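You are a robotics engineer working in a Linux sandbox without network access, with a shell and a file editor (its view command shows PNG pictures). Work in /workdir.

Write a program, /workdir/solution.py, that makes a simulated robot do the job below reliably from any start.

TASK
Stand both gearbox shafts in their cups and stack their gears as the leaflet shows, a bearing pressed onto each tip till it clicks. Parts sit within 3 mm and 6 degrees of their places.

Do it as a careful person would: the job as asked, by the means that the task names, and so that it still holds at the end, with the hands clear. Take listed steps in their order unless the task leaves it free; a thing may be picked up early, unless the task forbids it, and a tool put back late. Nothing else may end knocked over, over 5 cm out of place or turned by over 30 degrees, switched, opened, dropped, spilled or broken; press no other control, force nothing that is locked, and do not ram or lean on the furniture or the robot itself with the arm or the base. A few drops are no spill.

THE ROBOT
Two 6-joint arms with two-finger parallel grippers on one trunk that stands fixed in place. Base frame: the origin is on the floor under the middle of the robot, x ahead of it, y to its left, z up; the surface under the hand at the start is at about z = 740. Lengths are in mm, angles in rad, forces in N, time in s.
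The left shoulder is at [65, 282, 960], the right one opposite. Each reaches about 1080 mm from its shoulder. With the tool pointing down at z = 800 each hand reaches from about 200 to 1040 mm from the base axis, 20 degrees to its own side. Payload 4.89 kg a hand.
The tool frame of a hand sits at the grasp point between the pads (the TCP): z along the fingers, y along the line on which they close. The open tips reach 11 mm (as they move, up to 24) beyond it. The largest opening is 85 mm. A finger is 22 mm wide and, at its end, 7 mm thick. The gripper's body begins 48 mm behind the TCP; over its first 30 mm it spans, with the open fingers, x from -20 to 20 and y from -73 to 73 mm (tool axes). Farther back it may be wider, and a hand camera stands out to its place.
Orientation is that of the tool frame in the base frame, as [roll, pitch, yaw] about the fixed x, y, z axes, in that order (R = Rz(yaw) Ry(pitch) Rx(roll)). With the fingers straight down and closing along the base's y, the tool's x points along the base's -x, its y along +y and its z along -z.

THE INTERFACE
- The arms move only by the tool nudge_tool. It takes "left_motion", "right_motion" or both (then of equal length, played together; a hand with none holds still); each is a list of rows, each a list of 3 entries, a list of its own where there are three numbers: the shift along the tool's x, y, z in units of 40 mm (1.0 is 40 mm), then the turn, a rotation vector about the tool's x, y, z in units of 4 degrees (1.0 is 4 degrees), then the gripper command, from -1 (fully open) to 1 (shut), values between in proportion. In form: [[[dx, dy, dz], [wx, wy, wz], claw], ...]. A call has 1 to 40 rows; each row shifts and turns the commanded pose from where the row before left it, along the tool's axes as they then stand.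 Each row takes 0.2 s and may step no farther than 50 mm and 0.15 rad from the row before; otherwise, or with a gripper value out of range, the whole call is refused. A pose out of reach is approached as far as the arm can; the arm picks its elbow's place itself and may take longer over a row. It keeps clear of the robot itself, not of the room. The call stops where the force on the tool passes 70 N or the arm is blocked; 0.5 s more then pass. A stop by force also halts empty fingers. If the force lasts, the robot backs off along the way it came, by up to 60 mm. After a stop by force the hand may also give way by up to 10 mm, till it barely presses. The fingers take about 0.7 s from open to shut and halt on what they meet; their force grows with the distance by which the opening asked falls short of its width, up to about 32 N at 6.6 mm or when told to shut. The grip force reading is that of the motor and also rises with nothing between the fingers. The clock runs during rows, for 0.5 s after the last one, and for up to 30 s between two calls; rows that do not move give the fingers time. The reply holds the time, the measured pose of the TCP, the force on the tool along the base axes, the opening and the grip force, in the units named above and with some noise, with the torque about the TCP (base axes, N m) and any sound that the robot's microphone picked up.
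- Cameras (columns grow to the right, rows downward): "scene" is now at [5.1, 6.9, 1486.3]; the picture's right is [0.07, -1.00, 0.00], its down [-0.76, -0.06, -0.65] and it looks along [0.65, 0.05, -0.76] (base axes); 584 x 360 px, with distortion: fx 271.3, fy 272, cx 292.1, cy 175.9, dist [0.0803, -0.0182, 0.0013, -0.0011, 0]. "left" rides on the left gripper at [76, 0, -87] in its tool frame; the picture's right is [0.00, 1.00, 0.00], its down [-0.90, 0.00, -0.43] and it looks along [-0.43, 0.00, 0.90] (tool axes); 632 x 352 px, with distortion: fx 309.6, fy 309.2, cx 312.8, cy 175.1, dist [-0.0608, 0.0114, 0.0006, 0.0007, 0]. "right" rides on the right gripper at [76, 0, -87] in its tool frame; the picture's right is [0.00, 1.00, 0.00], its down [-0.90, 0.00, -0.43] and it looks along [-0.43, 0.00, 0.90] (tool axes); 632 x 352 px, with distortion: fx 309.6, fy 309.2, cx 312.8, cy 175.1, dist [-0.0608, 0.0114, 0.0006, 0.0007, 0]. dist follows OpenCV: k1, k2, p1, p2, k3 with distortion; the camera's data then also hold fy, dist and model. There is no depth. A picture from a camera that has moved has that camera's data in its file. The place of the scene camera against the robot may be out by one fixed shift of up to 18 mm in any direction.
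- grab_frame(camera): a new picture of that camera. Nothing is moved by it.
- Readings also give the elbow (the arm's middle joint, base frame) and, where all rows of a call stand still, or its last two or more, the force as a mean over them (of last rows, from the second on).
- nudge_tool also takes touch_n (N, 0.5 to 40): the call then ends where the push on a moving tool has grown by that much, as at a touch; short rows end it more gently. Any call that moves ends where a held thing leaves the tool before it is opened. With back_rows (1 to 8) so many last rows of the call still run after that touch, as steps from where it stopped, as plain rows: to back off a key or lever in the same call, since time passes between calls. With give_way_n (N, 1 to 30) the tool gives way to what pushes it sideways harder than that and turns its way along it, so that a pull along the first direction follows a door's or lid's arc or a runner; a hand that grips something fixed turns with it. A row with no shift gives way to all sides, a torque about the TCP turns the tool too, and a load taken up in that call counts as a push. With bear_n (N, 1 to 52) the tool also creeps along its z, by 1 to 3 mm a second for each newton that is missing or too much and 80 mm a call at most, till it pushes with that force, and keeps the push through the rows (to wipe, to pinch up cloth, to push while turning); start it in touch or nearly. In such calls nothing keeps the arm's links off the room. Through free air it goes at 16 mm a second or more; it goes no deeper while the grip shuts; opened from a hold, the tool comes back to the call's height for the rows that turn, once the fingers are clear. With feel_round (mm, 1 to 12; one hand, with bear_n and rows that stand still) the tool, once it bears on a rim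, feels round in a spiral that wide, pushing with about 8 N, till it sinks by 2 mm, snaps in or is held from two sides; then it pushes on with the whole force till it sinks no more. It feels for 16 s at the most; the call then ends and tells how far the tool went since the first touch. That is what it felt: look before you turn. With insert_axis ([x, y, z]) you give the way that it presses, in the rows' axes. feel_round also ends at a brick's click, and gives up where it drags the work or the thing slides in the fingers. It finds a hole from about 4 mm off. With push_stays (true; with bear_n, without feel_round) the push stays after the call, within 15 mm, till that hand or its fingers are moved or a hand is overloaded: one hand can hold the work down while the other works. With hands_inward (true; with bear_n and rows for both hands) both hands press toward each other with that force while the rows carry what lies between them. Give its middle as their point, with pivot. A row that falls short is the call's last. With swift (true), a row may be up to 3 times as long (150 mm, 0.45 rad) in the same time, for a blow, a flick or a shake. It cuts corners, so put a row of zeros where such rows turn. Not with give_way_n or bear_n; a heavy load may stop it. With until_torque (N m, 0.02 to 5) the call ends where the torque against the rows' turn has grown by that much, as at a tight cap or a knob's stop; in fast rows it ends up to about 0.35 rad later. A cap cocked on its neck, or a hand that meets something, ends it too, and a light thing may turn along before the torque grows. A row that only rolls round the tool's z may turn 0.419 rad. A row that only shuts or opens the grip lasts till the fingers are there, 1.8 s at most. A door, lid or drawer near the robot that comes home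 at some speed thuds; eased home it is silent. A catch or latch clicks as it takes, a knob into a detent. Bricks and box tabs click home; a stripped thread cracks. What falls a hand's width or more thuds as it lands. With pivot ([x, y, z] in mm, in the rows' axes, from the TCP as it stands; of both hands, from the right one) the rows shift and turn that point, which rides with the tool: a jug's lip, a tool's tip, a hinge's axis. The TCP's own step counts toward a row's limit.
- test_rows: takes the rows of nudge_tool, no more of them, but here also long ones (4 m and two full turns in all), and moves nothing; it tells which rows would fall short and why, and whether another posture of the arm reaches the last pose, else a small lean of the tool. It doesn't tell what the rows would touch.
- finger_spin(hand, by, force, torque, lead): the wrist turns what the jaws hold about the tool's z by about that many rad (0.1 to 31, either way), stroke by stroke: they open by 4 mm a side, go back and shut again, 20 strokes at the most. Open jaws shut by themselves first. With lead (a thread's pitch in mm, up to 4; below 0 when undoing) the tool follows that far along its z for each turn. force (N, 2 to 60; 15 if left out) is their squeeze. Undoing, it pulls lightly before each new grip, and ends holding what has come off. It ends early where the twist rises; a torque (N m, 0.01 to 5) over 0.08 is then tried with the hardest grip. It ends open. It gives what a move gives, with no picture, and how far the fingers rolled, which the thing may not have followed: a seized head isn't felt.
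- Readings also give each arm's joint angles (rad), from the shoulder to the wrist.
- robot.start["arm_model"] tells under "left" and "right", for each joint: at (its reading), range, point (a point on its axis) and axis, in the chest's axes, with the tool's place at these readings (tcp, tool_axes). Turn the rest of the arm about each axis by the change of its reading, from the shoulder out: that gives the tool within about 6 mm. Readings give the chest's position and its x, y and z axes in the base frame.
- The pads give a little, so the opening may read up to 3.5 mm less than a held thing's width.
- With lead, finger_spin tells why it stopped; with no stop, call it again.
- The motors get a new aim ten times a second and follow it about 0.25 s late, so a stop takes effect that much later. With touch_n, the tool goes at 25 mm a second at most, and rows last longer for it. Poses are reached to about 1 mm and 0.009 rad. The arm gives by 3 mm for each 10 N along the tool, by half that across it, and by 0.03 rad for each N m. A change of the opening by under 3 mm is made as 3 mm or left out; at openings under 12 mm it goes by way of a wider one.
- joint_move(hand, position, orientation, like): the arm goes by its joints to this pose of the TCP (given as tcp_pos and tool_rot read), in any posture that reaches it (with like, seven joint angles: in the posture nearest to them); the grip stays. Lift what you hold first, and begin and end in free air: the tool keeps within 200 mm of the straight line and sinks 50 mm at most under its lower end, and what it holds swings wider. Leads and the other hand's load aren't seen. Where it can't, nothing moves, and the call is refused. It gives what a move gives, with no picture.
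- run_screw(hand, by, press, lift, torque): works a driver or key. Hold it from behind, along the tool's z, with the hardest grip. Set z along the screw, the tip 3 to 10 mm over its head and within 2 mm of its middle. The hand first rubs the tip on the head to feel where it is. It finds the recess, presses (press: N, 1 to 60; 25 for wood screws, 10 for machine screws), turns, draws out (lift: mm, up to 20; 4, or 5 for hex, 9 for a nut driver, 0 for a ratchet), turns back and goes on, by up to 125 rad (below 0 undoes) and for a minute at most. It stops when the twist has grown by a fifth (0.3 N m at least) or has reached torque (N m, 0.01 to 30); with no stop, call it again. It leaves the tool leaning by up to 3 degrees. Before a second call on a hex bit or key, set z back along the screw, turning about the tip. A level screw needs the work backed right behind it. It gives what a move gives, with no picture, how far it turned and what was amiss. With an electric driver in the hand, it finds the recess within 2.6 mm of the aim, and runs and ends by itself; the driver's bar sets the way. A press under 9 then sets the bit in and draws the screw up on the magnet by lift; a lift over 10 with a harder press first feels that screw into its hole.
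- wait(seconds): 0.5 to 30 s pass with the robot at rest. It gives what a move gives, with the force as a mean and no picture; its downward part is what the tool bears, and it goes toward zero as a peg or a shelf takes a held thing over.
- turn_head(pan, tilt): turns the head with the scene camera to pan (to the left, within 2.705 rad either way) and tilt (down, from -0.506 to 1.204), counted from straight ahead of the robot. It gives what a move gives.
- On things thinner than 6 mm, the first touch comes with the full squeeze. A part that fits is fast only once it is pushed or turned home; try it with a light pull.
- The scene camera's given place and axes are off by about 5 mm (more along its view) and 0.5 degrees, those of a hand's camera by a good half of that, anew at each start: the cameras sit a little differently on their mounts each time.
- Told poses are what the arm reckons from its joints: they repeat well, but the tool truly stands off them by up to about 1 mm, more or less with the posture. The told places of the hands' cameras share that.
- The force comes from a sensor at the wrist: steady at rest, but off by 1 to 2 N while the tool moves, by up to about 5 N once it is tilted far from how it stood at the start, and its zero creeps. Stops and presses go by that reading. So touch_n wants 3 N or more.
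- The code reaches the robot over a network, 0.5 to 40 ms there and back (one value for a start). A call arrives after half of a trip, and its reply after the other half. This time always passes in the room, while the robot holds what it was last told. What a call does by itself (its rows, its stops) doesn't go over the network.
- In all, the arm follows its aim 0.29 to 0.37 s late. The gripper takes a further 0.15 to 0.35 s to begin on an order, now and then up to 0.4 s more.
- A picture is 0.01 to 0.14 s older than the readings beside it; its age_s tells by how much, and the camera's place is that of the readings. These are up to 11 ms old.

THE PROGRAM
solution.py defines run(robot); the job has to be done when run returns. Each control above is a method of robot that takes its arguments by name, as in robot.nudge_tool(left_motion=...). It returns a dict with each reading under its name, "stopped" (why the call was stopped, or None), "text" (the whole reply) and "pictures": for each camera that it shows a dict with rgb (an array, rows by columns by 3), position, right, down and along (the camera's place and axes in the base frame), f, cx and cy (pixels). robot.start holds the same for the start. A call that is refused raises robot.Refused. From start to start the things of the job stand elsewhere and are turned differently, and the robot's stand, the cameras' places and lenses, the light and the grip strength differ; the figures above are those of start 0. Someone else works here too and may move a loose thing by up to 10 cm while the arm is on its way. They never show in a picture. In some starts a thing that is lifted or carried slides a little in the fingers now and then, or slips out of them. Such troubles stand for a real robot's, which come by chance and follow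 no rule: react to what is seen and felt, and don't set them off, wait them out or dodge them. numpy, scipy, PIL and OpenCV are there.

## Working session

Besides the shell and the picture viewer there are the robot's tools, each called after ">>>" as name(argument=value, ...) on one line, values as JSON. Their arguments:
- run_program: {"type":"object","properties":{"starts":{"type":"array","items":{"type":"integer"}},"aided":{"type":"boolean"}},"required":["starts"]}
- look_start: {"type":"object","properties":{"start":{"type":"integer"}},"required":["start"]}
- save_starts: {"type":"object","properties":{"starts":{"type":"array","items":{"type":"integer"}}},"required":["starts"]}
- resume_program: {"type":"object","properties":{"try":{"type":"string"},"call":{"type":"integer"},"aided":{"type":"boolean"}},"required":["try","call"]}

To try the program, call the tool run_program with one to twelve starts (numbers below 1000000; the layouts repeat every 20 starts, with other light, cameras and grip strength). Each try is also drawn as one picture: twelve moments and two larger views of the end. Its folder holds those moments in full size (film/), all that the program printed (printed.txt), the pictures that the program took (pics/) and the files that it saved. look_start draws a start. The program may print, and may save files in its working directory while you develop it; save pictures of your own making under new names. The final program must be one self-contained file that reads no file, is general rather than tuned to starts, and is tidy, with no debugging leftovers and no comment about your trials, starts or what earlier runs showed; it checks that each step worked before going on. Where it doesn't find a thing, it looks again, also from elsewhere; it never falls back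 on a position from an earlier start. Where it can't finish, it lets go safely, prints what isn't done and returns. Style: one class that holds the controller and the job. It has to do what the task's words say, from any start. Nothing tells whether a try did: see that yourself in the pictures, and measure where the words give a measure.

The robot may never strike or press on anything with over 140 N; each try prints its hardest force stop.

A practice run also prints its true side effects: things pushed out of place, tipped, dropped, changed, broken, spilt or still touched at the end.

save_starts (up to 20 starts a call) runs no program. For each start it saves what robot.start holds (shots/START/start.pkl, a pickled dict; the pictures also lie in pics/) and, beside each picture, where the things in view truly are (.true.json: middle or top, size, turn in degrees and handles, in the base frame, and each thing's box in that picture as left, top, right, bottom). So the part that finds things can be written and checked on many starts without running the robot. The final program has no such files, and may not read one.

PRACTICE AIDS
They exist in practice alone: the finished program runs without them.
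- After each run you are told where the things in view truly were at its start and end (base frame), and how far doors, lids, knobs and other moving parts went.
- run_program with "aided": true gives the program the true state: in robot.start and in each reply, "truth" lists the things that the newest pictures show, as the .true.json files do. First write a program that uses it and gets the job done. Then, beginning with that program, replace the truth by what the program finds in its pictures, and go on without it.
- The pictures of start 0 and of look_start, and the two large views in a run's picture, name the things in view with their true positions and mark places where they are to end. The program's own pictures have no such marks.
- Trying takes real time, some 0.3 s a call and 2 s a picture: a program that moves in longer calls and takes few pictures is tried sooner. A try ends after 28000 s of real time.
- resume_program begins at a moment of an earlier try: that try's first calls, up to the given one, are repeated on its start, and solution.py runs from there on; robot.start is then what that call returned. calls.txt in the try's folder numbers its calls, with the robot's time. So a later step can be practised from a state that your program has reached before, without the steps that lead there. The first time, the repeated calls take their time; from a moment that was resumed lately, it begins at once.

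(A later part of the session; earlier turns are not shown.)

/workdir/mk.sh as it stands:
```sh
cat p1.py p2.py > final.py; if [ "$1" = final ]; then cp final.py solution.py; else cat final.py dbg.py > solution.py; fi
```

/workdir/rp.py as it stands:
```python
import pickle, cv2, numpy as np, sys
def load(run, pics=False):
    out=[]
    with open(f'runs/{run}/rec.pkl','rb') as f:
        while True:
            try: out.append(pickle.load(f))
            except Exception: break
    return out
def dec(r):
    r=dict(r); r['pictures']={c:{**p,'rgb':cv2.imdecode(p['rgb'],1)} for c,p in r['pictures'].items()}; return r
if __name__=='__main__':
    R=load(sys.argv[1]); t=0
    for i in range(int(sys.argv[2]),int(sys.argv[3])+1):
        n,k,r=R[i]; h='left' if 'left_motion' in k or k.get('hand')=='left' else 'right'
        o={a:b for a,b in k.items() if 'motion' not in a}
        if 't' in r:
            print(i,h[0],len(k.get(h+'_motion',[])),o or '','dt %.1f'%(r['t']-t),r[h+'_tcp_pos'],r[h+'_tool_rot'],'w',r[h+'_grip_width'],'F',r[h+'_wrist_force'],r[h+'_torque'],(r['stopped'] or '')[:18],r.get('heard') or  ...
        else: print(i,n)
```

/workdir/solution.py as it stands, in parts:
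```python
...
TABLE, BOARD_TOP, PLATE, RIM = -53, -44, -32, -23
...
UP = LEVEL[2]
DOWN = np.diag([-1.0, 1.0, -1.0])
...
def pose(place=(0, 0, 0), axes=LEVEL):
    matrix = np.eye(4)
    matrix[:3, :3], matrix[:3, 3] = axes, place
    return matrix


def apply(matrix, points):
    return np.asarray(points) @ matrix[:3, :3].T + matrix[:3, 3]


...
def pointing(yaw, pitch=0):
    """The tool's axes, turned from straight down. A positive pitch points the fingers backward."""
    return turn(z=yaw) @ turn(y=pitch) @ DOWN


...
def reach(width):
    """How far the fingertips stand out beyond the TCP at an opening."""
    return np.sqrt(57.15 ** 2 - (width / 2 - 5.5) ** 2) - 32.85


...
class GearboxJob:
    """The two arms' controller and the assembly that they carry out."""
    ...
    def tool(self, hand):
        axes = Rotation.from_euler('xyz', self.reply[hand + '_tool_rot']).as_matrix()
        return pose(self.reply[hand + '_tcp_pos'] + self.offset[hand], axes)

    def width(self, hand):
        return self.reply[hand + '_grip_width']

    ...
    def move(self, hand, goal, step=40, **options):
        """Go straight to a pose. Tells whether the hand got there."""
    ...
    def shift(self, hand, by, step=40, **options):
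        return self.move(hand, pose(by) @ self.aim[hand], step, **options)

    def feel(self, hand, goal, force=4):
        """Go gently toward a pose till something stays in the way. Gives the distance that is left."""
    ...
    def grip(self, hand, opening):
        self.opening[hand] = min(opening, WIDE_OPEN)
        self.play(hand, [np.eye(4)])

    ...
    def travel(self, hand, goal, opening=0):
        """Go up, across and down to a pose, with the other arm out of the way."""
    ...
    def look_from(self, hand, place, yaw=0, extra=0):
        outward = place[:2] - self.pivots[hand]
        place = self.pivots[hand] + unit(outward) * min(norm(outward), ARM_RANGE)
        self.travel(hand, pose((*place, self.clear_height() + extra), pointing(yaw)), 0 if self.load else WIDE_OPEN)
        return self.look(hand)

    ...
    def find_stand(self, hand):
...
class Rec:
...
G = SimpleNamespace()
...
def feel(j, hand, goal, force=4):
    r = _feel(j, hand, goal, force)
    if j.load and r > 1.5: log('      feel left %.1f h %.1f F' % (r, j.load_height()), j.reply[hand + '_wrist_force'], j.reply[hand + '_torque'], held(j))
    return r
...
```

>>> run_program(starts=[0,2,3], aided=true)

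```text
start 0: the program ran to its end; ended at 220 s after 180 calls; force stops 0; side effects: none; picture: runs/021_start0/film.png
truly, at the start (base frame, mm): pinion shaft middle [764.0, 112.0, 762.0], turned 160.0 degrees; flanged shaft middle [766.0, -52.0, 763.0], turned 147.0 degrees; thrust washer middle [545.0, 170.0, 764.0], turned -90.0 degrees; drilled gear middle [586.0, 180.0, 755.0], turned -34.0 degrees; thrust washer middle [545.0, 230.0, 764.0], turned -90.0 degrees; necked gear middle [620.0, 270.0, 759.0], turned -90.0 degrees; shaft collar middle [477.0, 453.0, 744.0], turned 173.0 degrees; small gear middle [620.0, 345.0, 755.0], turned -90.0 degrees; thrust washer middle [545.0, 290.0, 764.0], turned -90.0 degrees; gear bush middle [496.0, -240.0, 751.0], turned -105.0 degrees; large drilled gear middle [620.0, -140.0, 755.0], turned -90.0 degrees; thrust washer middle [545.0, -110.0, 764.0], turned -90.0 degrees; necked gear middle [620.0, -225.0, 759.0], turned -90.0 degrees; shaft collar middle [584.0, -374.0, 744.0], turned -95.0 degrees; plain gear middle [681.0, -299.0, 755.0], turned 124.0 degrees; large plain gear middle [763.0, -226.0, 755.0], turned -104.0 degrees
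truly, at the end (base frame, mm): pinion shaft middle [764.0, 112.0, 762.0], turned 160.0 degrees; flanged shaft middle [766.0, -52.0, 763.0], turned 147.0 degrees; thrust washer middle [405.0, 83.0, 741.0], turned -109.0 degrees; shaft collar middle [477.0, 453.0, 744.0], turned 173.0 degrees; gear bush middle [496.0, -240.0, 751.0], turned -105.0 degrees; large drilled gear middle [620.0, -140.0, 755.0], turned -90.0 degrees; thrust washer middle [545.0, -110.0, 764.0], turned -90.0 degrees; necked gear middle [620.0, -225.0, 759.0], turned -90.0 degrees; shaft collar middle [584.0, -374.0, 744.0], turned -95.0 degrees; plain gear middle [681.0, -299.0, 755.0], turned 124.0 degrees; large plain gear middle [763.0, -226.0, 755.0], turned -104.0 degrees; thrust washer middle [545.0, -170.0, 764.0], turned -90.0 degrees; shaft bearing middle [757.0, -297.0, 754.0], turned -115.0 degrees; gear stand middle [635.0, 30.0, 771.0], turned -90.0 degrees; gearbox job board middle [660.0, 30.0, 754.0], turned -90.0 degrees; yellow cloth middle [604.0, -628.0, 760.0], its own corners [[671.0, -530.0, 741.0], [599.0, -591.0, 741.0], [466.0, -629.0, 741.0], [706.0, -703.0, 741.0]], 32% lying open
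0 0 [0] 27.6/0.7 up 27.6 shut 27.6 z 761.0 0 [ 0.2 -0.2 22.4]
0 0 [31, 28, 25] 29.2/0.5 28.0/0.5 28.0/0.6 up 28.0 shut 27.6 z 761.0 0 [-0.3 -0.1 22.6]
0 0 [25] 28.0/0.8 up 28.0 shut 27.6 z 761.0 0 [-0.4 -0.  22.3]
0 3 [0] 27.6/0.7 up 27.6 shut 27.6 z 757.0 0 [-0.4 -0.  23.1]
0 6 [0] 27.6/0.7 up 27.6 shut 27.6 z 755.0 0 [-0.4  0.4 22.2]
0 3 [31, 28, 25] 30.0/0.5 28.0/0.6 28.0/0.7 up 28.0 shut 27.6 z 758.0 0 [ 0.1 -0.  22.2]
20 0 [0] 0.0/0.6 up 0.0 shut 0.0 z 741.0 0 [-18.5  -0.3  40.6]
20 0 [31, 28, 25] 30.8/0.3 27.6/0.7 27.2/0.9 up 24.4 shut 0.0 z 741.0 0 [-13.2  -0.1  31.7]
-20 0 [31, 28, 25] 31.6/0.2 27.6/0.8 27.2/1.1 up 24.4 shut 0.0 z 741.0 0 [12.4 -0.2 30.2]
0 0 [31, 28, 25, 22, 0] 32.0/0.3 28.0/0.6 28.0/0.6 28.0/0.6 27.6/0.6 up 27.6 shut 27.6 z 761.0 0 [-1.2  0.2 22.6]
40 0 [31, 28, 25] 31.2/0.3 27.6/0.6 27.6/0.5 up 27.6 shut 0.0 z 741.0 0 [-21.   -3.9  39.5]
0 -0.7 [30, 26] 30.0/0.7 27.6/0.8 up 27.6 shut 27.6 z 761.0 1 [-0.1 -0.3 22.6]

start 2: the program ran to its end; ended at 216 s after 180 calls; force stops 0; side effects: none; picture: runs/021_start2/film.png
truly, at the start (base frame, mm): pinion shaft middle [764.0, 62.0, 762.0], turned 160.0 degrees; flanged shaft middle [766.0, -102.0, 763.0], turned 147.0 degrees; thrust washer middle [545.0, 120.0, 764.0], turned -90.0 degrees; drilled gear middle [639.0, 131.0, 755.0], turned -167.0 degrees; thrust washer middle [545.0, 180.0, 764.0], turned -90.0 degrees; necked gear middle [637.0, 230.0, 759.0], turned -52.0 degrees; shaft collar middle [509.0, 331.0, 753.0], turned 42.0 degrees; small gear middle [634.0, 291.0, 755.0], turned 59.0 degrees; thrust washer middle [545.0, 240.0, 764.0], turned -90.0 degrees; gear bush middle [430.0, 7.0, 746.0], turned -48.0 degrees; large drilled gear middle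 [657.0, -193.0, 755.0], turned -151.0 degrees; thrust washer middle [545.0, -160.0, 764.0], turned -90.0 degrees; necked gear middle [696.0, -278.0, 759.0], turned 177.0 degrees; shaft collar middle [429.0, -222.0, 744.0], turned 91.0 degrees; plain gear middle [771.0, -270.0, 755.0], turned 178.0 degrees; large plain gear middle [707.0, -351.0, 755.0], turned 8.0 degrees
truly, at the end (base frame, mm): pinion shaft middle [764.0, 62.0, 762.0], turned 160.0 degrees; flanged shaft middle [766.0, -102.0, 763.0], turned 147.0 degrees; thrust washer middle [404.0, 30.0, 741.0], turned -97.0 degrees; shaft collar middle [509.0, 331.0, 753.0], turned 42.0 degrees; gear bush middle [370.0, -21.0, 746.0], turned -47.0 degrees; large drilled gear middle [657.0, -193.0, 755.0], turned -151.0 degrees; thrust washer middle [545.0, -160.0, 764.0], turned -90.0 degrees; necked gear middle [696.0, -278.0, 759.0], turned 177.0 degrees; shaft collar middle [429.0, -222.0, 744.0], turned 91.0 degrees; plain gear middle [771.0, -270.0, 755.0], turned 178.0 degrees; large plain gear middle [707.0, -351.0, 755.0], turned 8.0 degrees; thrust washer middle [545.0, -220.0, 764.0], turned -90.0 degrees; shaft bearing middle [717.0, 227.0, 754.0], turned 158.0 degrees; shaft bearing middle [615.0, -365.0, 754.0], turned -174.0 degrees; gear stand middle [635.0, -20.0, 771.0], turned -90.0 degrees; gearbox job board middle [660.0, -20.0, 754.0], turned -90.0 degrees
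0 0 [0] 27.6/0.8 up 0.0 shut 0.0 z 741.0 0 [ 0.8 -0.4 42. ]
0 0 [31, 28, 25] 30.8/0.4 28.0/0.6 28.0/0.6 up 28.0 shut 0.0 z 741.0 0 [-0.2  0.7 42.2]
0 0 [25] 27.6/0.9 up 24.0 shut 0.0 z 741.0 0 [-0.6 -2.3 30.4]
0 3 [0] 27.6/0.8 up 27.6 shut 27.6 z 758.0 0 [-0.9  0.4 22.3]
0 6 [0] 0.0/2.6 up 0.0 shut 0.0 z 741.0 0 [-1.1 -1.  32. ]
0 3 [31, 28, 25] 29.6/0.4 28.0/0.7 27.6/0.8 up 23.6 shut 0.0 z 741.0 0 [-0.7 -0.1 29.1]
20 0 [0] 0.0/0.5 up 0.0 shut 0.0 z 741.0 0 [-17.4  -0.1  41.1]
20 0 [31, 28, 25] 30.8/0.3 28.0/0.5 27.6/0.7 up 27.6 shut 0.0 z 741.0 0 [-17.1   3.9  40.6]
-20 0 [31, 28, 25] 31.2/0.3 28.0/0.4 27.6/0.5 up 27.6 shut 27.6 z 760.0 0 [10.7 -0.  23.6]
0 0 [31, 28, 25, 22, 0] 31.2/0.3 28.0/0.5 27.6/0.6 27.6/0.7 27.6/0.7 up 27.6 shut 27.6 z 760.0 0 [-0.6  0.2 23. ]
40 0 [31, 28, 25] 31.2/0.2 28.4/0.4 27.6/0.5 up 27.6 shut 27.6 z 760.0 0 [-10.7   0.5  23. ]
0 -0.7 [30, 26] 30.4/1.2 26.4/2.9 up 26.4 shut 0.0 z 741.0 0 [ -1.2 -11.   45.9]

start 3: the program ran to its end; ended at 219 s after 180 calls; force stops 0; side effects: none; picture: runs/021_start3/film.png
truly, at the start (base frame, mm): pinion shaft middle [864.0, 162.0, 762.0], turned 160.0 degrees; flanged shaft middle [866.0, -2.0, 763.0], turned 147.0 degrees; thrust washer middle [645.0, 220.0, 764.0], turned -90.0 degrees; drilled gear middle [720.0, 240.0, 755.0], turned -90.0 degrees; thrust washer middle [645.0, 280.0, 764.0], turned -90.0 degrees; necked gear middle [720.0, 320.0, 759.0], turned -90.0 degrees; shaft collar middle [674.0, 440.0, 753.0], turned -101.0 degrees; small gear middle [720.0, 395.0, 755.0], turned -90.0 degrees; thrust washer middle [645.0, 340.0, 764.0], turned -90.0 degrees; gear bush middle [614.0, -125.0, 755.0], turned -129.0 degrees; large drilled gear middle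 [720.0, -90.0, 755.0], turned -90.0 degrees; thrust washer middle [645.0, -60.0, 764.0], turned -90.0 degrees; necked gear middle [750.0, -166.0, 759.0], turned -117.0 degrees; shaft collar middle [499.0, -170.0, 744.0], turned -19.0 degrees; plain gear middle [720.0, -250.0, 755.0], turned -90.0 degrees; large plain gear middle [836.0, -152.0, 755.0], turned 70.0 degrees
truly, at the end (base frame, mm): pinion shaft middle [864.0, 162.0, 762.0], turned 160.0 degrees; flanged shaft middle [866.0, -2.0, 763.0], turned 147.0 degrees; thrust washer middle [508.0, 150.0, 741.0], turned -84.0 degrees; gear bush middle [614.0, -125.0, 755.0], turned -129.0 degrees; large drilled gear middle [720.0, -90.0, 755.0], turned -90.0 degrees; thrust washer middle [645.0, -60.0, 764.0], turned -90.0 degrees; necked gear middle [750.0, -166.0, 759.0], turned -117.0 degrees; shaft collar middle [499.0, -170.0, 744.0], turned -19.0 degrees; plain gear middle [720.0, -250.0, 755.0], turned -90.0 degrees; large plain gear middle [836.0, -152.0, 755.0], turned 70.0 degrees; thrust washer middle [645.0, -120.0, 764.0], turned -90.0 degrees; shaft bearing middle [906.0, 330.0, 754.0], turned -45.0 degrees; shaft bearing middle [800.0, -248.0, 754.0], turned -105.0 degrees; gear stand middle [735.0, 80.0, 771.0], turned -90.0 degrees; gearbox job board middle [760.0, 80.0, 754.0], turned -90.0 degrees; yellow cloth middle [704.0, -578.0, 760.0], its own corners [[771.0, -480.0, 741.0], [699.0, -541.0, 741.0], [566.0, -579.0, 741.0], [806.0, -653.0, 741.0]], 32% lying open
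0 0 [0] 27.5/0.5 up 27.5 shut 27.5 z 761.0 0 [-0.6  0.1 22.1]
0 0 [31, 28, 25] 30.5/0.5 28.1/0.7 28.1/0.8 up 28.1 shut 27.5 z 760.0 0 [-0.7  0.  22.6]
0 0 [25] 28.1/0.7 up 28.1 shut 27.5 z 760.0 0 [-0.4 -0.2 22.7]
0 3 [0] 27.5/0.8 up 27.5 shut 27.5 z 758.0 0 [-0.3  0.4 21.9]
0 6 [0] 28.1/0.6 up 27.5 shut 28.1 z 754.0 0 [-0.1  0.3 22.8]
0 3 [31, 28, 25] 30.8/0.4 28.9/0.6 28.1/0.7 up 28.1 shut 27.5 z 757.0 0 [ 0.1 -0.2 22.5]
20 0 [0] 0.0/1.0 up 0.0 shut 0.0 z 741.0 0 [-17.7  -1.1  41.3]
20 0 [31, 28, 25] 30.8/0.3 28.1/0.8 27.5/0.8 up 24.3 shut 0.0 z 741.0 0 [-14.7  -0.6  33.4]
-20 0 [31, 28, 25] 31.3/0.3 28.1/0.5 27.5/0.6 up 27.5 shut 0.0 z 741.0 0 [17.3  5.3 40.4]
0 0 [31, 28, 25, 22, 0] 30.0/0.5 28.1/0.6 28.1/0.8 27.5/0.8 27.5/0.8 up 27.5 shut 27.5 z 760.0 0 [ 0.4 -0.4 22.9]
40 0 [31, 28, 25] 31.6/0.3 28.4/0.4 27.5/0.5 up 27.5 shut 27.5 z 760.0 0 [-10.2  -0.3  23. ]
0 -0.7 [30, 26] 30.5/1.3 26.5/2.8 up 26.5 shut 0.0 z 741.0 0 [-0.8  8.2 45.3]
```

```bash
cd /workdir; python - <<'EOF'
from rp import load
for r in ('021_start0','021_start2','021_start3','020_start9','020_start7','020_start2','020_start3','020_start4','020_start5','020_start6','020_start8'):
    R=load(r); fs=[x['left_grip_force'] for n,k,x in R if 'left_grip_force' in x and 27<x['left_grip_width']<28.2 and k.get('left_motion',[[0,0,0]])[-1][2]==1]
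    import numpy as np; print(r,np.median(fs))
EOF
python rp.py 021_start2 18 100 | cut -c1-170
```

```text
021_start0 31.3
021_start2 33.5
021_start3 25.9
020_start9 37.8
020_start7 36.849999999999994
020_start2 34.8
020_start3 26.85
020_start4 34.849999999999994
020_start5 33.9
020_start6 35.8
020_start8 29.8
18 grab_frame
19 l 2  dt 27.6 [404.1, 40.3, 793.3] [-3.14, 0.0, -3.14] w 36.8 F [-0.3, 0.1, 0.2] [-0.02, -0.04, 0.01]  
20 l 2  dt 1.0 [404.3, 40.4, 772.9] [3.141, 0.0, -3.142] w 36.8 F [0.0, 0.0, 0.3] [0.0, -0.01, 0.01]  
21 l 6 {'touch_n': 4} dt 1.7 [404.1, 40.2, 763.1] [3.141, 0.0, -3.14] w 34.0 F [-0.1, 0.6, 1.6] [-0.08, -0.05, -0.01] stopped in row 6 ( 
22 l 3 {'touch_n': 4} dt 1.0 [404.1, 40.2, 763.1] [3.141, 0.0, -3.14] w 34.0 F [0.0, 0.9, 0.6] [-0.12, -0.04, 0.0] stopped in row 2 ( 
23 l 1  dt 1.2 [404.0, 40.1, 763.9] [3.141, 0.0, -3.14] w 27.6 F [-0.3, 1.6, 2.2] [-0.12, -0.04, -0.01]  
24 l 8  dt 1.8 [403.8, 40.4, 782.9] [-3.14, 0.0, -3.142] w 0.0 F [-0.2, 0.4, -0.1] [-0.07, -0.03, 0.0] stopped in row 8 ( 
25 l 1  dt 0.8 [403.8, 40.4, 783.0] [3.141, 0.0, -3.14] w 0.0 F [-0.4, 0.5, -0.1] [-0.09, -0.06, 0.0]  
26 grab_frame
27 l 5  dt 1.7 [403.9, 40.3, 766.4] [3.141, 0.0, -3.142] w 0.0 F [-0.8, 0.6, 0.4] [-0.1, -0.12, 0.0]  
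28 l 1  dt 1.4 [403.9, 40.3, 766.4] [3.141, 0.0, -3.142] w 40.0 F [-1.1, 0.5, 0.2] [-0.08, -0.16, 0.01]  
29 l 3  dt 1.2 [403.8, 40.4, 806.9] [-3.14, 0.0, -3.14] w 40.0 F [-0.1, 0.6, -0.5] [-0.09, -0.04, -0.01]  
30 grab_frame
31 l 2  dt 1.6 [402.9, 40.3, 793.7] [-3.14, 0.0, -3.14] w 34.8 F [0.2, 0.0, 0.1] [0.0, 0.02, 0.0]  
32 l 2  dt 1.0 [402.6, 40.3, 772.9] [3.141, 0.0, -3.142] w 34.8 F [-0.1, 0.2, 0.1] [-0.02, -0.02, 0.0]  
33 l 6 {'touch_n': 4} dt 1.7 [402.8, 40.0, 763.1] [3.141, 0.0, -3.142] w 34.8 F [-0.3, 0.6, 1.3] [-0.09, -0.05, -0.01] stopped in row 6 ( 
34 l 3 {'touch_n': 4} dt 1.1 [402.7, 40.0, 763.1] [3.141, 0.0, -3.142] w 34.8 F [-0.2, 0.8, 0.5] [-0.11, -0.06, 0.0] stopped in row 3 ( 
35 l 1  dt 1.4 [402.7, 40.0, 763.5] [3.141, 0.0, -3.142] w 30.8 F [-0.8, 0.7, 1.5] [-0.1, -0.05, -0.01]  
36 l 1  dt 1.0 [402.8, 40.0, 763.7] [3.141, 0.0, -3.142] w 28.0 F [-0.5, 1.4, 2.2] [-0.13, -0.02, -0.01]  
37 l 1  dt 1.2 [402.8, 40.0, 763.7] [3.141, 0.0, -3.142] w 28.0 F [-0.4, 1.0, 3.2] [-0.1, -0.01, -0.01]  
38 l 8  dt 2.2 [402.8, 40.3, 783.1] [3.141, 0.0, -3.142] w 28.0 F [-0.4, 0.7, -0.7] [-0.1, -0.08, -0.01]  
39 l 1  dt 1.0 [402.8, 40.3, 783.2] [3.141, 0.0, -3.142] w 0.0 F [-0.6, 0.8, -0.4] [-0.12, -0.11, 0.0] stopped in row 1 ( 
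40 grab_frame
41 l 5  dt 1.7 [402.8, 40.3, 766.9] [3.141, 0.0, -3.142] w 0.0 F [-0.4, 0.0, 0.3] [0.0, -0.04, 0.01]  
42 l 1  dt 1.4 [402.8, 40.3, 766.9] [3.141, 0.0, -3.14] w 40.0 F [-0.3, 0.3, 0.5] [-0.03, -0.04, 0.01]  
43 l 3  dt 1.2 [402.9, 40.0, 807.0] [3.141, 0.0, -3.14] w 40.0 F [0.1, 0.5, -0.4] [-0.08, 0.02, 0.0]  
44 grab_frame
45 l 2  dt 1.1 [402.7, 41.0, 793.5] [3.141, 0.0, -3.14] w 34.8 F [-0.4, 0.9, 0.5] [-0.11, -0.06, 0.02]  
46 l 2  dt 1.0 [402.6, 41.1, 773.3] [3.141, 0.0, -3.14] w 34.8 F [-0.3, 0.0, 0.3] [-0.01, -0.06, 0.0]  
47 l 6 {'touch_n': 4} dt 1.7 [402.9, 41.0, 763.1] [3.141, 0.0, -3.14] w 34.8 F [0.5, 1.0, 0.8] [-0.14, 0.01, 0.01] stopped in row 6 ( 
48 l 3 {'touch_n': 4} dt 1.1 [402.9, 41.0, 763.1] [3.141, 0.0, -3.14] w 34.8 F [0.4, 0.6, 0.8] [-0.08, 0.02, 0.0] stopped in row 3 ( 
49 l 1  dt 1.2 [402.9, 41.1, 764.0] [-3.14, 0.0, -3.142] w 27.6 F [-0.5, 1.1, 2.4] [-0.09, -0.05, 0.0]  
50 l 8  dt 1.0 [402.4, 41.3, 771.3] [3.141, 0.0, -3.14] w 24.0 F [-0.1, 0.3, -0.2] [-0.04, -0.01, -0.01] stopped in row 4 ( 
51 l 1  dt 1.4 [402.4, 41.3, 771.4] [3.141, 0.0, -3.14] w 0.0 F [-0.3, 0.4, -0.4] [-0.06, -0.05, -0.01]  
52 grab_frame
53 l 3  dt 1.3 [402.4, 41.0, 765.8] [3.141, 0.0, -3.14] w 0.0 F [0.4, 0.4, 2.2] [-0.09, 0.02, 0.01]  
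54 l 1  dt 1.4 [402.3, 41.0, 765.8] [3.141, 0.0, -3.14] w 40.0 F [0.1, 1.0, 0.4] [-0.14, 0.02, 0.0]  
55 l 3  dt 1.2 [402.4, 41.1, 806.0] [-3.14, 0.002, -3.14] w 40.0 F [0.2, 0.5, 0.0] [-0.09, 0.02, 0.0]  
56 grab_frame
57 l 2  dt 1.6 [402.4, 40.3, 792.4] [-3.14, 0.002, -3.14] w 34.8 F [-0.1, 0.5, 0.5] [-0.07, -0.02, 0.0]  
58 l 2  dt 1.1 [402.3, 40.3, 772.6] [3.141, 0.0, -3.14] w 34.8 F [0.0, 0.7, 0.7] [-0.1, -0.02, 0.01]  
59 l 6 {'touch_n': 4} dt 1.6 [402.4, 39.9, 763.0] [3.141, 0.0, -3.14] w 34.8 F [0.2, 0.5, 0.7] [-0.07, -0.02, 0.01] stopped in row 6 ( 
60 l 3 {'touch_n': 4} dt 1.1 [402.3, 39.9, 763.0] [3.141, 0.0, -3.14] w 34.8 F [0.3, 0.2, 0.6] [-0.04, 0.01, 0.01] stopped in row 3 ( 
61 l 3  dt 1.2 [402.3, 39.8, 763.0] [3.141, 0.002, -3.14] w 35.2 F [-1.5, 1.4, 8.3] [0.02, 0.03, 0.02]  
62 l 1  dt 1.6 [402.5, 39.3, 763.8] [3.141, 0.002, -3.142] w 27.6 F [-1.9, 1.3, 10.5] [-0.04, 0.05, -0.01]  
63 l 8  dt 2.2 [402.1, 39.5, 780.4] [3.141, 0.0, -3.14] w 27.6 F [0.0, 0.8, -0.4] [-0.13, 0.0, -0.01]  
64 l 1  dt 0.8 [402.1, 39.6, 780.3] [3.141, 0.0, -3.14] w 27.6 F [0.1, 0.8, -0.2] [-0.12, 0.01, -0.01]  
65 grab_frame
66 l 4  dt 0.8 [402.3, 39.6, 773.9] [3.141, 0.0, -3.14] w 9.2 F [0.4, 0.4, 0.0] [-0.08, 0.04, -0.01] stopped in row 2 ( 
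67 l 1  dt 1.4 [402.3, 39.5, 773.9] [3.141, 0.0, -3.14] w 39.6 F [-0.1, 0.5, 0.1] [-0.07, -0.02, 0.0]  
68 l 3  dt 1.2 [402.4, 39.2, 813.9] [3.141, 0.0, -3.14] w 40.0 F [-0.2, 0.7, -0.1] [-0.11, -0.04, -0.02]  
69 grab_frame
70 l 2  dt 1.0 [402.3, 40.4, 793.6] [3.141, 0.0, -3.14] w 34.8 F [-0.4, 0.8, 0.7] [-0.11, -0.07, 0.01]  
71 l 2  dt 1.1 [402.5, 41.2, 774.0] [3.141, 0.0, -3.14] w 34.8 F [0.1, 0.3, 0.1] [-0.04, 0.01, 0.01]  
72 l 6 {'touch_n': 4} dt 1.6 [402.3, 41.0, 763.0] [3.141, 0.0, -3.14] w 34.8 F [-0.1, 0.7, 0.0] [-0.1, -0.05, 0.01] stopped in row 6 ( 
73 l 3 {'touch_n': 4} dt 1.1 [402.3, 40.9, 763.0] [3.141, 0.0, -3.14] w 34.8 F [0.0, 0.4, -0.1] [-0.07, -0.04, 0.01] stopped in row 3 ( 
74 l 5  dt 1.6 [402.2, 40.6, 762.8] [3.14, 0.0, -3.14] w 35.6 F [-3.5, 2.1, 16.0] [0.06, 0.02, 0.02]  
75 l 1  dt 1.2 [402.3, 40.7, 765.6] [3.138, 0.002, -3.14] w 0.0 F [-4.9, 4.2, 24.1] [0.04, 0.09, 0.03]  
76 l 8  dt 1.5 [402.0, 40.9, 773.0] [3.14, 0.002, -3.14] w 0.0 F [-0.7, 0.3, 0.2] [-0.04, -0.1, 0.0] stopped in row 6 ( 
77 l 1  dt 0.8 [401.9, 40.9, 773.0] [3.14, 0.0, -3.14] w 0.0 F [-0.7, 0.1, -0.2] [-0.01, -0.09, 0.0]  
78 grab_frame
79 l 3  dt 1.3 [402.0, 40.6, 766.0] [3.14, 0.0, -3.14] w 0.0 F [-0.1, 0.4, 2.1] [-0.07, -0.03, 0.01]  
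80 l 1  dt 1.4 [402.0, 40.8, 765.5] [3.14, 0.0, -3.14] w 40.0 F [-0.4, 0.6, -0.2] [-0.1, -0.07, 0.01]  
81 l 3  dt 1.2 [402.1, 40.5, 805.8] [3.14, 0.002, -3.14] w 40.0 F [-0.2, 0.4, -0.8] [-0.07, -0.04, 0.01]  
82 grab_frame
83 l 2  dt 1.1 [402.1, 38.3, 793.0] [3.14, 0.002, -3.14] w 34.8 F [-0.2, 0.8, 0.5] [-0.11, -0.02, 0.0]  
84 l 2  dt 1.0 [402.3, 39.5, 772.9] [3.14, 0.0, -3.14] w 34.8 F [-0.3, 0.5, 0.2] [-0.08, -0.07, 0.02]  
85 l 6 {'touch_n': 4} dt 1.6 [402.5, 39.1, 763.1] [3.14, 0.0, -3.14] w 34.8 F [-0.3, 0.9, 0.9] [-0.12, -0.07, 0.02] stopped in row 6 ( 
86 l 3 {'touch_n': 4} dt 1.1 [402.5, 39.0, 763.1] [3.14, 0.0, -3.14] w 34.8 F [-0.2, 0.6, 0.4] [-0.09, -0.04, 0.01] stopped in row 3 ( 
87 l 3  dt 1.2 [402.5, 38.9, 763.0] [3.14, 0.002, -3.14] w 35.2 F [-1.9, 1.4, 7.9] [-0.03, -0.02, 0.02]  
88 l 1  dt 1.6 [402.6, 38.9, 763.5] [3.141, 0.002, -3.14] w 29.6 F [-1.6, 2.6, 9.0] [-0.07, 0.04, 0.02]  
89 l 1  dt 1.2 [402.4, 39.1, 763.8] [3.141, 0.002, 3.142] w 28.0 F [-1.7, 2.1, 8.4] [-0.08, 0.04, 0.01]  
90 l 1  dt 1.2 [402.5, 39.0, 763.9] [3.141, 0.002, 3.142] w 27.6 F [-1.7, 2.2, 10.8] [-0.05, 0.07, -0.01]  
91 l 8  dt 1.1 [402.3, 39.1, 770.1] [3.141, 0.002, 3.142] w 23.6 F [-0.1, 0.7, 0.3] [-0.1, -0.02, 0.01] stopped in row 4 ( 
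92 l 1  dt 1.2 [402.3, 39.1, 770.1] [3.141, 0.0, 3.142] w 0.0 F [-0.1, 0.2, -0.1] [-0.02, -0.02, 0.01]  
93 grab_frame
94 l 2  dt 1.1 [402.4, 38.8, 766.1] [3.141, 0.002, 3.142] w 0.0 F [0.0, 0.3, 0.5] [-0.05, -0.02, 0.0]  
95 l 1  dt 1.4 [402.2, 38.9, 765.3] [3.141, 0.002, 3.142] w 40.0 F [-0.1, 0.6, 0.2] [-0.07, -0.02, 0.02]  
96 l 3  dt 1.2 [402.0, 39.1, 805.4] [3.141, 0.002, -3.14] w 40.0 F [-0.1, 0.5, -0.2] [-0.08, -0.03, 0.0]  
97 grab_frame
98 l 4  dt 1.5 [400.2, 38.4, 795.6] [-3.138, -0.347, 3.14] w 34.8 F [-0.1, -0.1, 0.2] [0.03, -0.03, 0.01]  
99 l 2  dt 1.0 [400.3, 38.2, 774.6] [-3.138, -0.347, 3.14] w 34.8 F [0.7, 0.7, -0.2] [-0.09, 0.08, 0.05]  
100 l 6 {'touch_n': 4} dt 1.6 [400.6, 38.2, 765.6] [-3.138, -0.346, 3.14] w 34.8 F [0.4, 0.6, 0.6] [-0.09, 0.03, 0.04] stopped in row 6 ( 
```

```bash
cd /workdir; cat > e12.py <<'EOF'

def run(robot):
    G.rec = Rec(robot); G.out = open('log.txt', 'w'); j = GearboxJob(G.rec); h = 'left'
    def find(near):
        r = G.rec.grab_frame(camera=h)
        ws = [t for t in r['truth'] if 'washer' in t['name']]
        t = min(ws, key=lambda t: norm(np.array(t['centre']) - near)); return np.array(t['centre'], float), t['tilt']
    j.find_stand('left')
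    c = apply(j.stand, (-90, 200, -29))
    j.look_from(h, c); c, _ = find(c)
    j.travel(h, pose(c + (reach(28) - 4) * UP, DOWN), 37); j.grip(h, 0); j.shift(h, 30 * UP, 5)
    spot = max((apply(j.stand, (-95, y, BOARD_TOP)) for y in (60, 30, 0, -30, -60)), key=lambda s: min(norm(s - t['centre']) for t in robot.start['truth'] if 'stand' not in t['name'] and 'board' not in t['name']))
    j.travel(h, pose(spot + (reach(28) + 3) * UP, DOWN), 0); j.grip(h, 37); j.shift(h, 40 * UP)
    near = spot
    V = [(0, 0, [27]), (0, 0, [26]), (0, 0, [31, 27]), (0, 0, [31, 26]), (0, 2, [31, 27]), (0, 2, [31, 26]), (0, 0, [31, 27.5]), (0, 0, [30, 26.5]), (3, 0, [30, 26.5]), (0, 0, [30, 25])]
    for pitch, press, steps in V:
        c, tilt = find(near); near = c
        axes = pointing(0, pitch); tips = np.array([-7 * np.sign(round(axes[2, 0], 2)), 0, reach(35)])
        above = pose((c[0], c[1], c[2] + 8), axes) @ pose(-tips)
        j.opening[h] = 35; j.move(h, pose(20 * UP) @ above); j.move(h, above); j.feel(h, pose(-14 * UP) @ above)
        z0 = j.tool(h)[2, 3]
        if press: j.shift(h, -press * UP, 2)
        ws = []
        def st(): return '%.1f/%.0fN' % (j.width(h), j.reply['left_grip_force'])
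        for w in steps: j.grip(h, w); ws.append(st() + '/%.1f' % (j.tool(h)[2, 3] - z0))
        j.shift(h, 12 * UP, 3); ws.append('up ' + st())
        j.shift(h, 30 * UP, 25); j.shift(h, (-40, 0, 0)); j.shift(h, (40, 0, 0)); ws.append('moved ' + st())
        c2, tilt2 = find(c)
        print(pitch, press, steps, ' '.join(ws), 'HELD' if c2[2] > 770 else 'lost', tilt2)
        j.move(h, pose((z0 + 3 - j.aim[h][2, 3]) * UP) @ j.aim[h], 10); j.grip(h, 40); j.shift(h, 40 * UP)
EOF
sh mk.sh; cat e12.py >> solution.py
```

```text
(no output)
```

>>> run_program(starts=[2,7,9], aided=true)

```text
start 2: the program ran to its end; ended at 199 s after 167 calls; force stops 0; side effects: none; picture: runs/022_start2/film.png
truly, at the start (base frame, mm): pinion shaft middle [764.0, 62.0, 762.0], turned 160.0 degrees; flanged shaft middle [766.0, -102.0, 763.0], turned 147.0 degrees; thrust washer middle [545.0, 120.0, 764.0], turned -90.0 degrees; drilled gear middle [639.0, 131.0, 755.0], turned -167.0 degrees; thrust washer middle [545.0, 180.0, 764.0], turned -90.0 degrees; necked gear middle [637.0, 230.0, 759.0], turned -52.0 degrees; shaft collar middle [509.0, 331.0, 753.0], turned 42.0 degrees; small gear middle [634.0, 291.0, 755.0], turned 59.0 degrees; thrust washer middle [545.0, 240.0, 764.0], turned -90.0 degrees; gear bush middle [430.0, 7.0, 746.0], turned -48.0 degrees; large drilled gear middle [657.0, -193.0, 755.0], turned -151.0 degrees; thrust washer middle [545.0, -160.0, 764.0], turned -90.0 degrees; necked gear middle [696.0, -278.0, 759.0], turned 177.0 degrees; shaft collar middle [429.0, -222.0, 744.0], turned 91.0 degrees; plain gear middle [771.0, -270.0, 755.0], turned 178.0 degrees; large plain gear middle [707.0, -351.0, 755.0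], turned 8.0 degrees
truly, at the end (base frame, mm): pinion shaft middle [764.0, 62.0, 762.0], turned 165.0 degrees; flanged shaft middle [766.0, -102.0, 763.0], turned 154.0 degrees; thrust washer middle [545.0, 120.0, 764.0], turned -90.0 degrees; drilled gear middle [639.0, 131.0, 755.0], turned -167.0 degrees; thrust washer middle [538.0, -20.0, 750.0], turned -94.0 degrees; necked gear middle [637.0, 230.0, 759.0], turned -52.0 degrees; shaft collar middle [509.0, 331.0, 753.0], turned 42.0 degrees; small gear middle [634.0, 291.0, 755.0], turned 59.0 degrees; thrust washer middle [545.0, 240.0, 764.0], turned -90.0 degrees; gear bush middle [430.0, 7.0, 746.0], turned -48.0 degrees; large drilled gear middle [657.0, -193.0, 755.0], turned -151.0 degrees; thrust washer middle [545.0, -160.0, 764.0], turned -90.0 degrees; necked gear middle [696.0, -278.0, 759.0], turned 177.0 degrees; shaft collar middle [429.0, -222.0, 744.0], turned 91.0 degrees; plain gear middle [771.0, -270.0, 755.0], turned 178.0 degrees; large plain gear middle [707.0, -351.0, 755.0], turned 8.0 degrees
0 0 [27] 27.6/2N/0.5 up 26.8/0N moved 26.8/0N lost 0
0 0 [26] 28.0/6N/0.7 up 28.0/5N moved 28.0/5N HELD 0
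0 0 [31, 27] 31.6/1N/0.3 28.0/3N/0.5 up 28.0/3N moved 28.0/3N HELD 0
0 0 [31, 26] 31.6/0N/0.3 26.0/0N/2.1 up 26.0/0N moved 26.0/0N lost 0
0 2 [31, 27] 29.6/2N/0.5 27.2/0N/2.2 up 27.2/0N moved 27.2/0N lost 0
0 2 [31, 26] 29.2/1N/0.5 28.0/6N/0.8 up 36.0/0N moved 26.0/0N lost 0
0 0 [31, 27.5] 28.4/0N/0.4 18.8/0N/3.6 up 28.0/0N moved 28.0/0N lost 0
0 0 [30, 26.5] 30.4/0N/0.4 26.8/7N/1.8 up 24.4/0N moved 27.2/0N lost 0
3 0 [30, 26.5] 30.4/0N/0.4 27.6/32N/0.8 up 36.0/0N moved 26.0/0N lost 0
0 0 [30, 25] 30.4/0N/0.4 27.6/10N/0.9 up 27.6/11N moved 27.6/11N HELD 0

start 7: the program ran to its end; ended at 201 s after 167 calls; force stops 0; side effects: none; picture: runs/022_start7/film.png
truly, at the start (base frame, mm): pinion shaft middle [714.0, 62.0, 762.0], turned 160.0 degrees; flanged shaft middle [716.0, -102.0, 763.0], turned 147.0 degrees; thrust washer middle [495.0, 120.0, 764.0], turned -90.0 degrees; drilled gear middle [567.0, 124.0, 755.0], turned -75.0 degrees; thrust washer middle [495.0, 180.0, 764.0], turned -90.0 degrees; necked gear middle [591.0, 244.0, 759.0], turned 60.0 degrees; shaft collar middle [457.0, 405.0, 744.0], turned -17.0 degrees; small gear middle [594.0, 313.0, 755.0], turned -161.0 degrees; thrust washer middle [495.0, 240.0, 764.0], turned -90.0 degrees; gear bush middle [513.0, -302.0, 755.0], turned -23.0 degrees; large drilled gear middle [610.0, -177.0, 755.0], turned 51.0 degrees; thrust washer middle [495.0, -160.0, 764.0], turned -90.0 degrees; necked gear middle [611.0, -291.0, 759.0], turned 109.0 degrees; shaft collar middle [355.0, -333.0, 744.0], turned -177.0 degrees; plain gear middle [709.0, -334.0, 755.0], turned 85.0 degrees; large plain gear middle [726.0, -258.0, 755.0], turned 123.0 degrees
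truly, at the end (base frame, mm): flanged shaft middle [716.0, -102.0, 763.0], turned 154.0 degrees; thrust washer middle [495.0, 120.0, 764.0], turned -90.0 degrees; drilled gear middle [567.0, 124.0, 755.0], turned -75.0 degrees; thrust washer middle [491.0, -23.0, 750.0], turned -90.0 degrees; necked gear middle [591.0, 244.0, 759.0], turned 60.0 degrees; shaft collar middle [457.0, 405.0, 744.0], turned -17.0 degrees; small gear middle [594.0, 313.0, 755.0], turned -161.0 degrees; thrust washer middle [495.0, 240.0, 764.0], turned -90.0 degrees; gear bush middle [513.0, -302.0, 755.0], turned -23.0 degrees; large drilled gear middle [610.0, -177.0, 755.0], turned 51.0 degrees; thrust washer middle [495.0, -160.0, 764.0], turned -90.0 degrees; necked gear middle [611.0, -291.0, 759.0], turned 109.0 degrees; shaft collar middle [355.0, -333.0, 744.0], turned -177.0 degrees; plain gear middle [709.0, -334.0, 755.0], turned 85.0 degrees; large plain gear middle [726.0, -258.0, 755.0], turned 123.0 degrees; thrust washer middle [495.0, -220.0, 764.0], turned -90.0 degrees
0 0 [27] 27.9/3N/0.6 up 27.9/2N moved 27.9/2N HELD 0
0 0 [26] 27.5/6N/1.1 up 25.5/0N moved 25.5/0N lost 0
0 0 [31, 27] 30.3/0N/0.5 27.9/4N/0.9 up 27.9/3N moved 27.9/3N HELD 0
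0 0 [31, 26] 30.3/0N/0.5 27.5/6N/1.1 up 25.5/0N moved 25.5/0N lost 0
0 2 [31, 27] 30.9/2N/0.4 27.9/5N/0.8 up 27.9/5N moved 27.9/5N HELD 0
0 2 [31, 26] 30.9/2N/0.4 27.9/4N/0.5 up 27.9/4N moved 27.9/4N HELD 0
0 0 [31, 27.5] 30.3/1N/0.5 27.9/0N/0.9 up 27.9/1N moved 27.9/1N HELD 0
0 0 [30, 26.5] 28.9/1N/0.5 27.5/5N/0.8 up 25.5/0N moved 25.5/0N lost 0
3 0 [30, 26.5] 28.9/0N/0.5 27.2/3N/1.2 up 25.5/0N moved 25.5/0N lost 0
0 0 [30, 25] 29.6/0N/0.5 24.1/0N/2.7 up 23.5/0N moved 23.5/0N lost 0

start 9: the program ran to its end; ended at 210 s after 167 calls; force stops 0; side effects: none; picture: runs/022_start9/film.png
truly, at the start (base frame, mm): pinion shaft middle [814.0, 162.0, 762.0], turned 160.0 degrees; flanged shaft middle [816.0, -2.0, 763.0], turned 147.0 degrees; thrust washer middle [595.0, 220.0, 764.0], turned -90.0 degrees; drilled gear middle [588.0, 181.0, 755.0], turned -79.0 degrees; thrust washer middle [595.0, 280.0, 764.0], turned -90.0 degrees; necked gear middle [704.0, 311.0, 759.0], turned -123.0 degrees; shaft collar middle [474.0, 284.0, 744.0], turned 49.0 degrees; small gear middle [671.0, 422.0, 755.0], turned -86.0 degrees; thrust washer middle [595.0, 340.0, 764.0], turned -90.0 degrees; gear bush middle [515.0, -51.0, 746.0], turned 150.0 degrees; large drilled gear middle [670.0, -90.0, 755.0], turned -90.0 degrees; thrust washer middle [595.0, -60.0, 764.0], turned -90.0 degrees; necked gear middle [671.0, -232.0, 759.0], turned 119.0 degrees; shaft collar middle [463.0, 64.0, 744.0], turned -123.0 degrees; plain gear middle [825.0, -109.0, 755.0], turned -112.0 degrees; large plain gear middle [753.0, -77.0, 755.0], turned 95.0 degrees
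truly, at the end (base frame, mm): flanged shaft middle [816.0, -2.0, 763.0], turned 153.0 degrees; thrust washer middle [595.0, 220.0, 764.0], turned -90.0 degrees; drilled gear middle [588.0, 181.0, 755.0], turned -79.0 degrees; thrust washer middle [585.0, 47.0, 750.0], turned -90.0 degrees; necked gear middle [704.0, 311.0, 759.0], turned -123.0 degrees; shaft collar middle [474.0, 284.0, 744.0], turned 49.0 degrees; gear bush middle [515.0, -51.0, 746.0], turned 150.0 degrees; large drilled gear middle [670.0, -90.0, 755.0], turned -90.0 degrees; thrust washer middle [595.0, -60.0, 764.0], turned -90.0 degrees; necked gear middle [671.0, -232.0, 759.0], turned 119.0 degrees; shaft collar middle [463.0, 64.0, 744.0], turned -123.0 degrees; plain gear middle [825.0, -109.0, 755.0], turned -112.0 degrees; large plain gear middle [753.0, -77.0, 755.0], turned 95.0 degrees; thrust washer middle [595.0, -120.0, 764.0], turned -90.0 degrees; shaft bearing middle [808.0, 343.0, 754.0], turned -115.0 degrees; shaft bearing middle [788.0, -214.0, 754.0], turned -5.0 degrees
0 0 [27] 27.9/9N/0.7 up 27.9/8N moved 27.9/9N HELD 0
0 0 [26] 27.9/4N/0.5 up 27.9/5N moved 27.9/4N HELD 0
0 0 [31, 27] 30.4/0N/0.4 27.9/4N/1.0 up 27.9/4N moved 27.9/4N HELD 0
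0 0 [31, 26] 30.4/0N/0.4 27.9/7N/0.3 up 27.9/6N moved 27.9/6N HELD 0
0 2 [31, 27] 30.8/2N/0.4 27.9/4N/0.4 up 27.9/3N moved 27.9/3N HELD 0
0 2 [31, 26] 30.8/0N/0.4 27.9/6N/0.7 up 27.9/6N moved 27.9/6N HELD 0
0 0 [31, 27.5] 30.4/0N/0.5 27.9/2N/0.6 up 27.9/2N moved 27.9/1N HELD 0
0 0 [30, 26.5] 29.7/0N/0.4 27.9/6N/0.3 up 27.9/5N moved 27.9/6N HELD 0
3 0 [30, 26.5] 29.3/0N/0.5 27.5/4N/0.5 up 26.0/0N moved 26.0/0N lost 0
0 0 [30, 25] 29.9/0N/0.5 27.9/10N/0.8 up 27.9/10N moved 27.9/10N HELD 0
```

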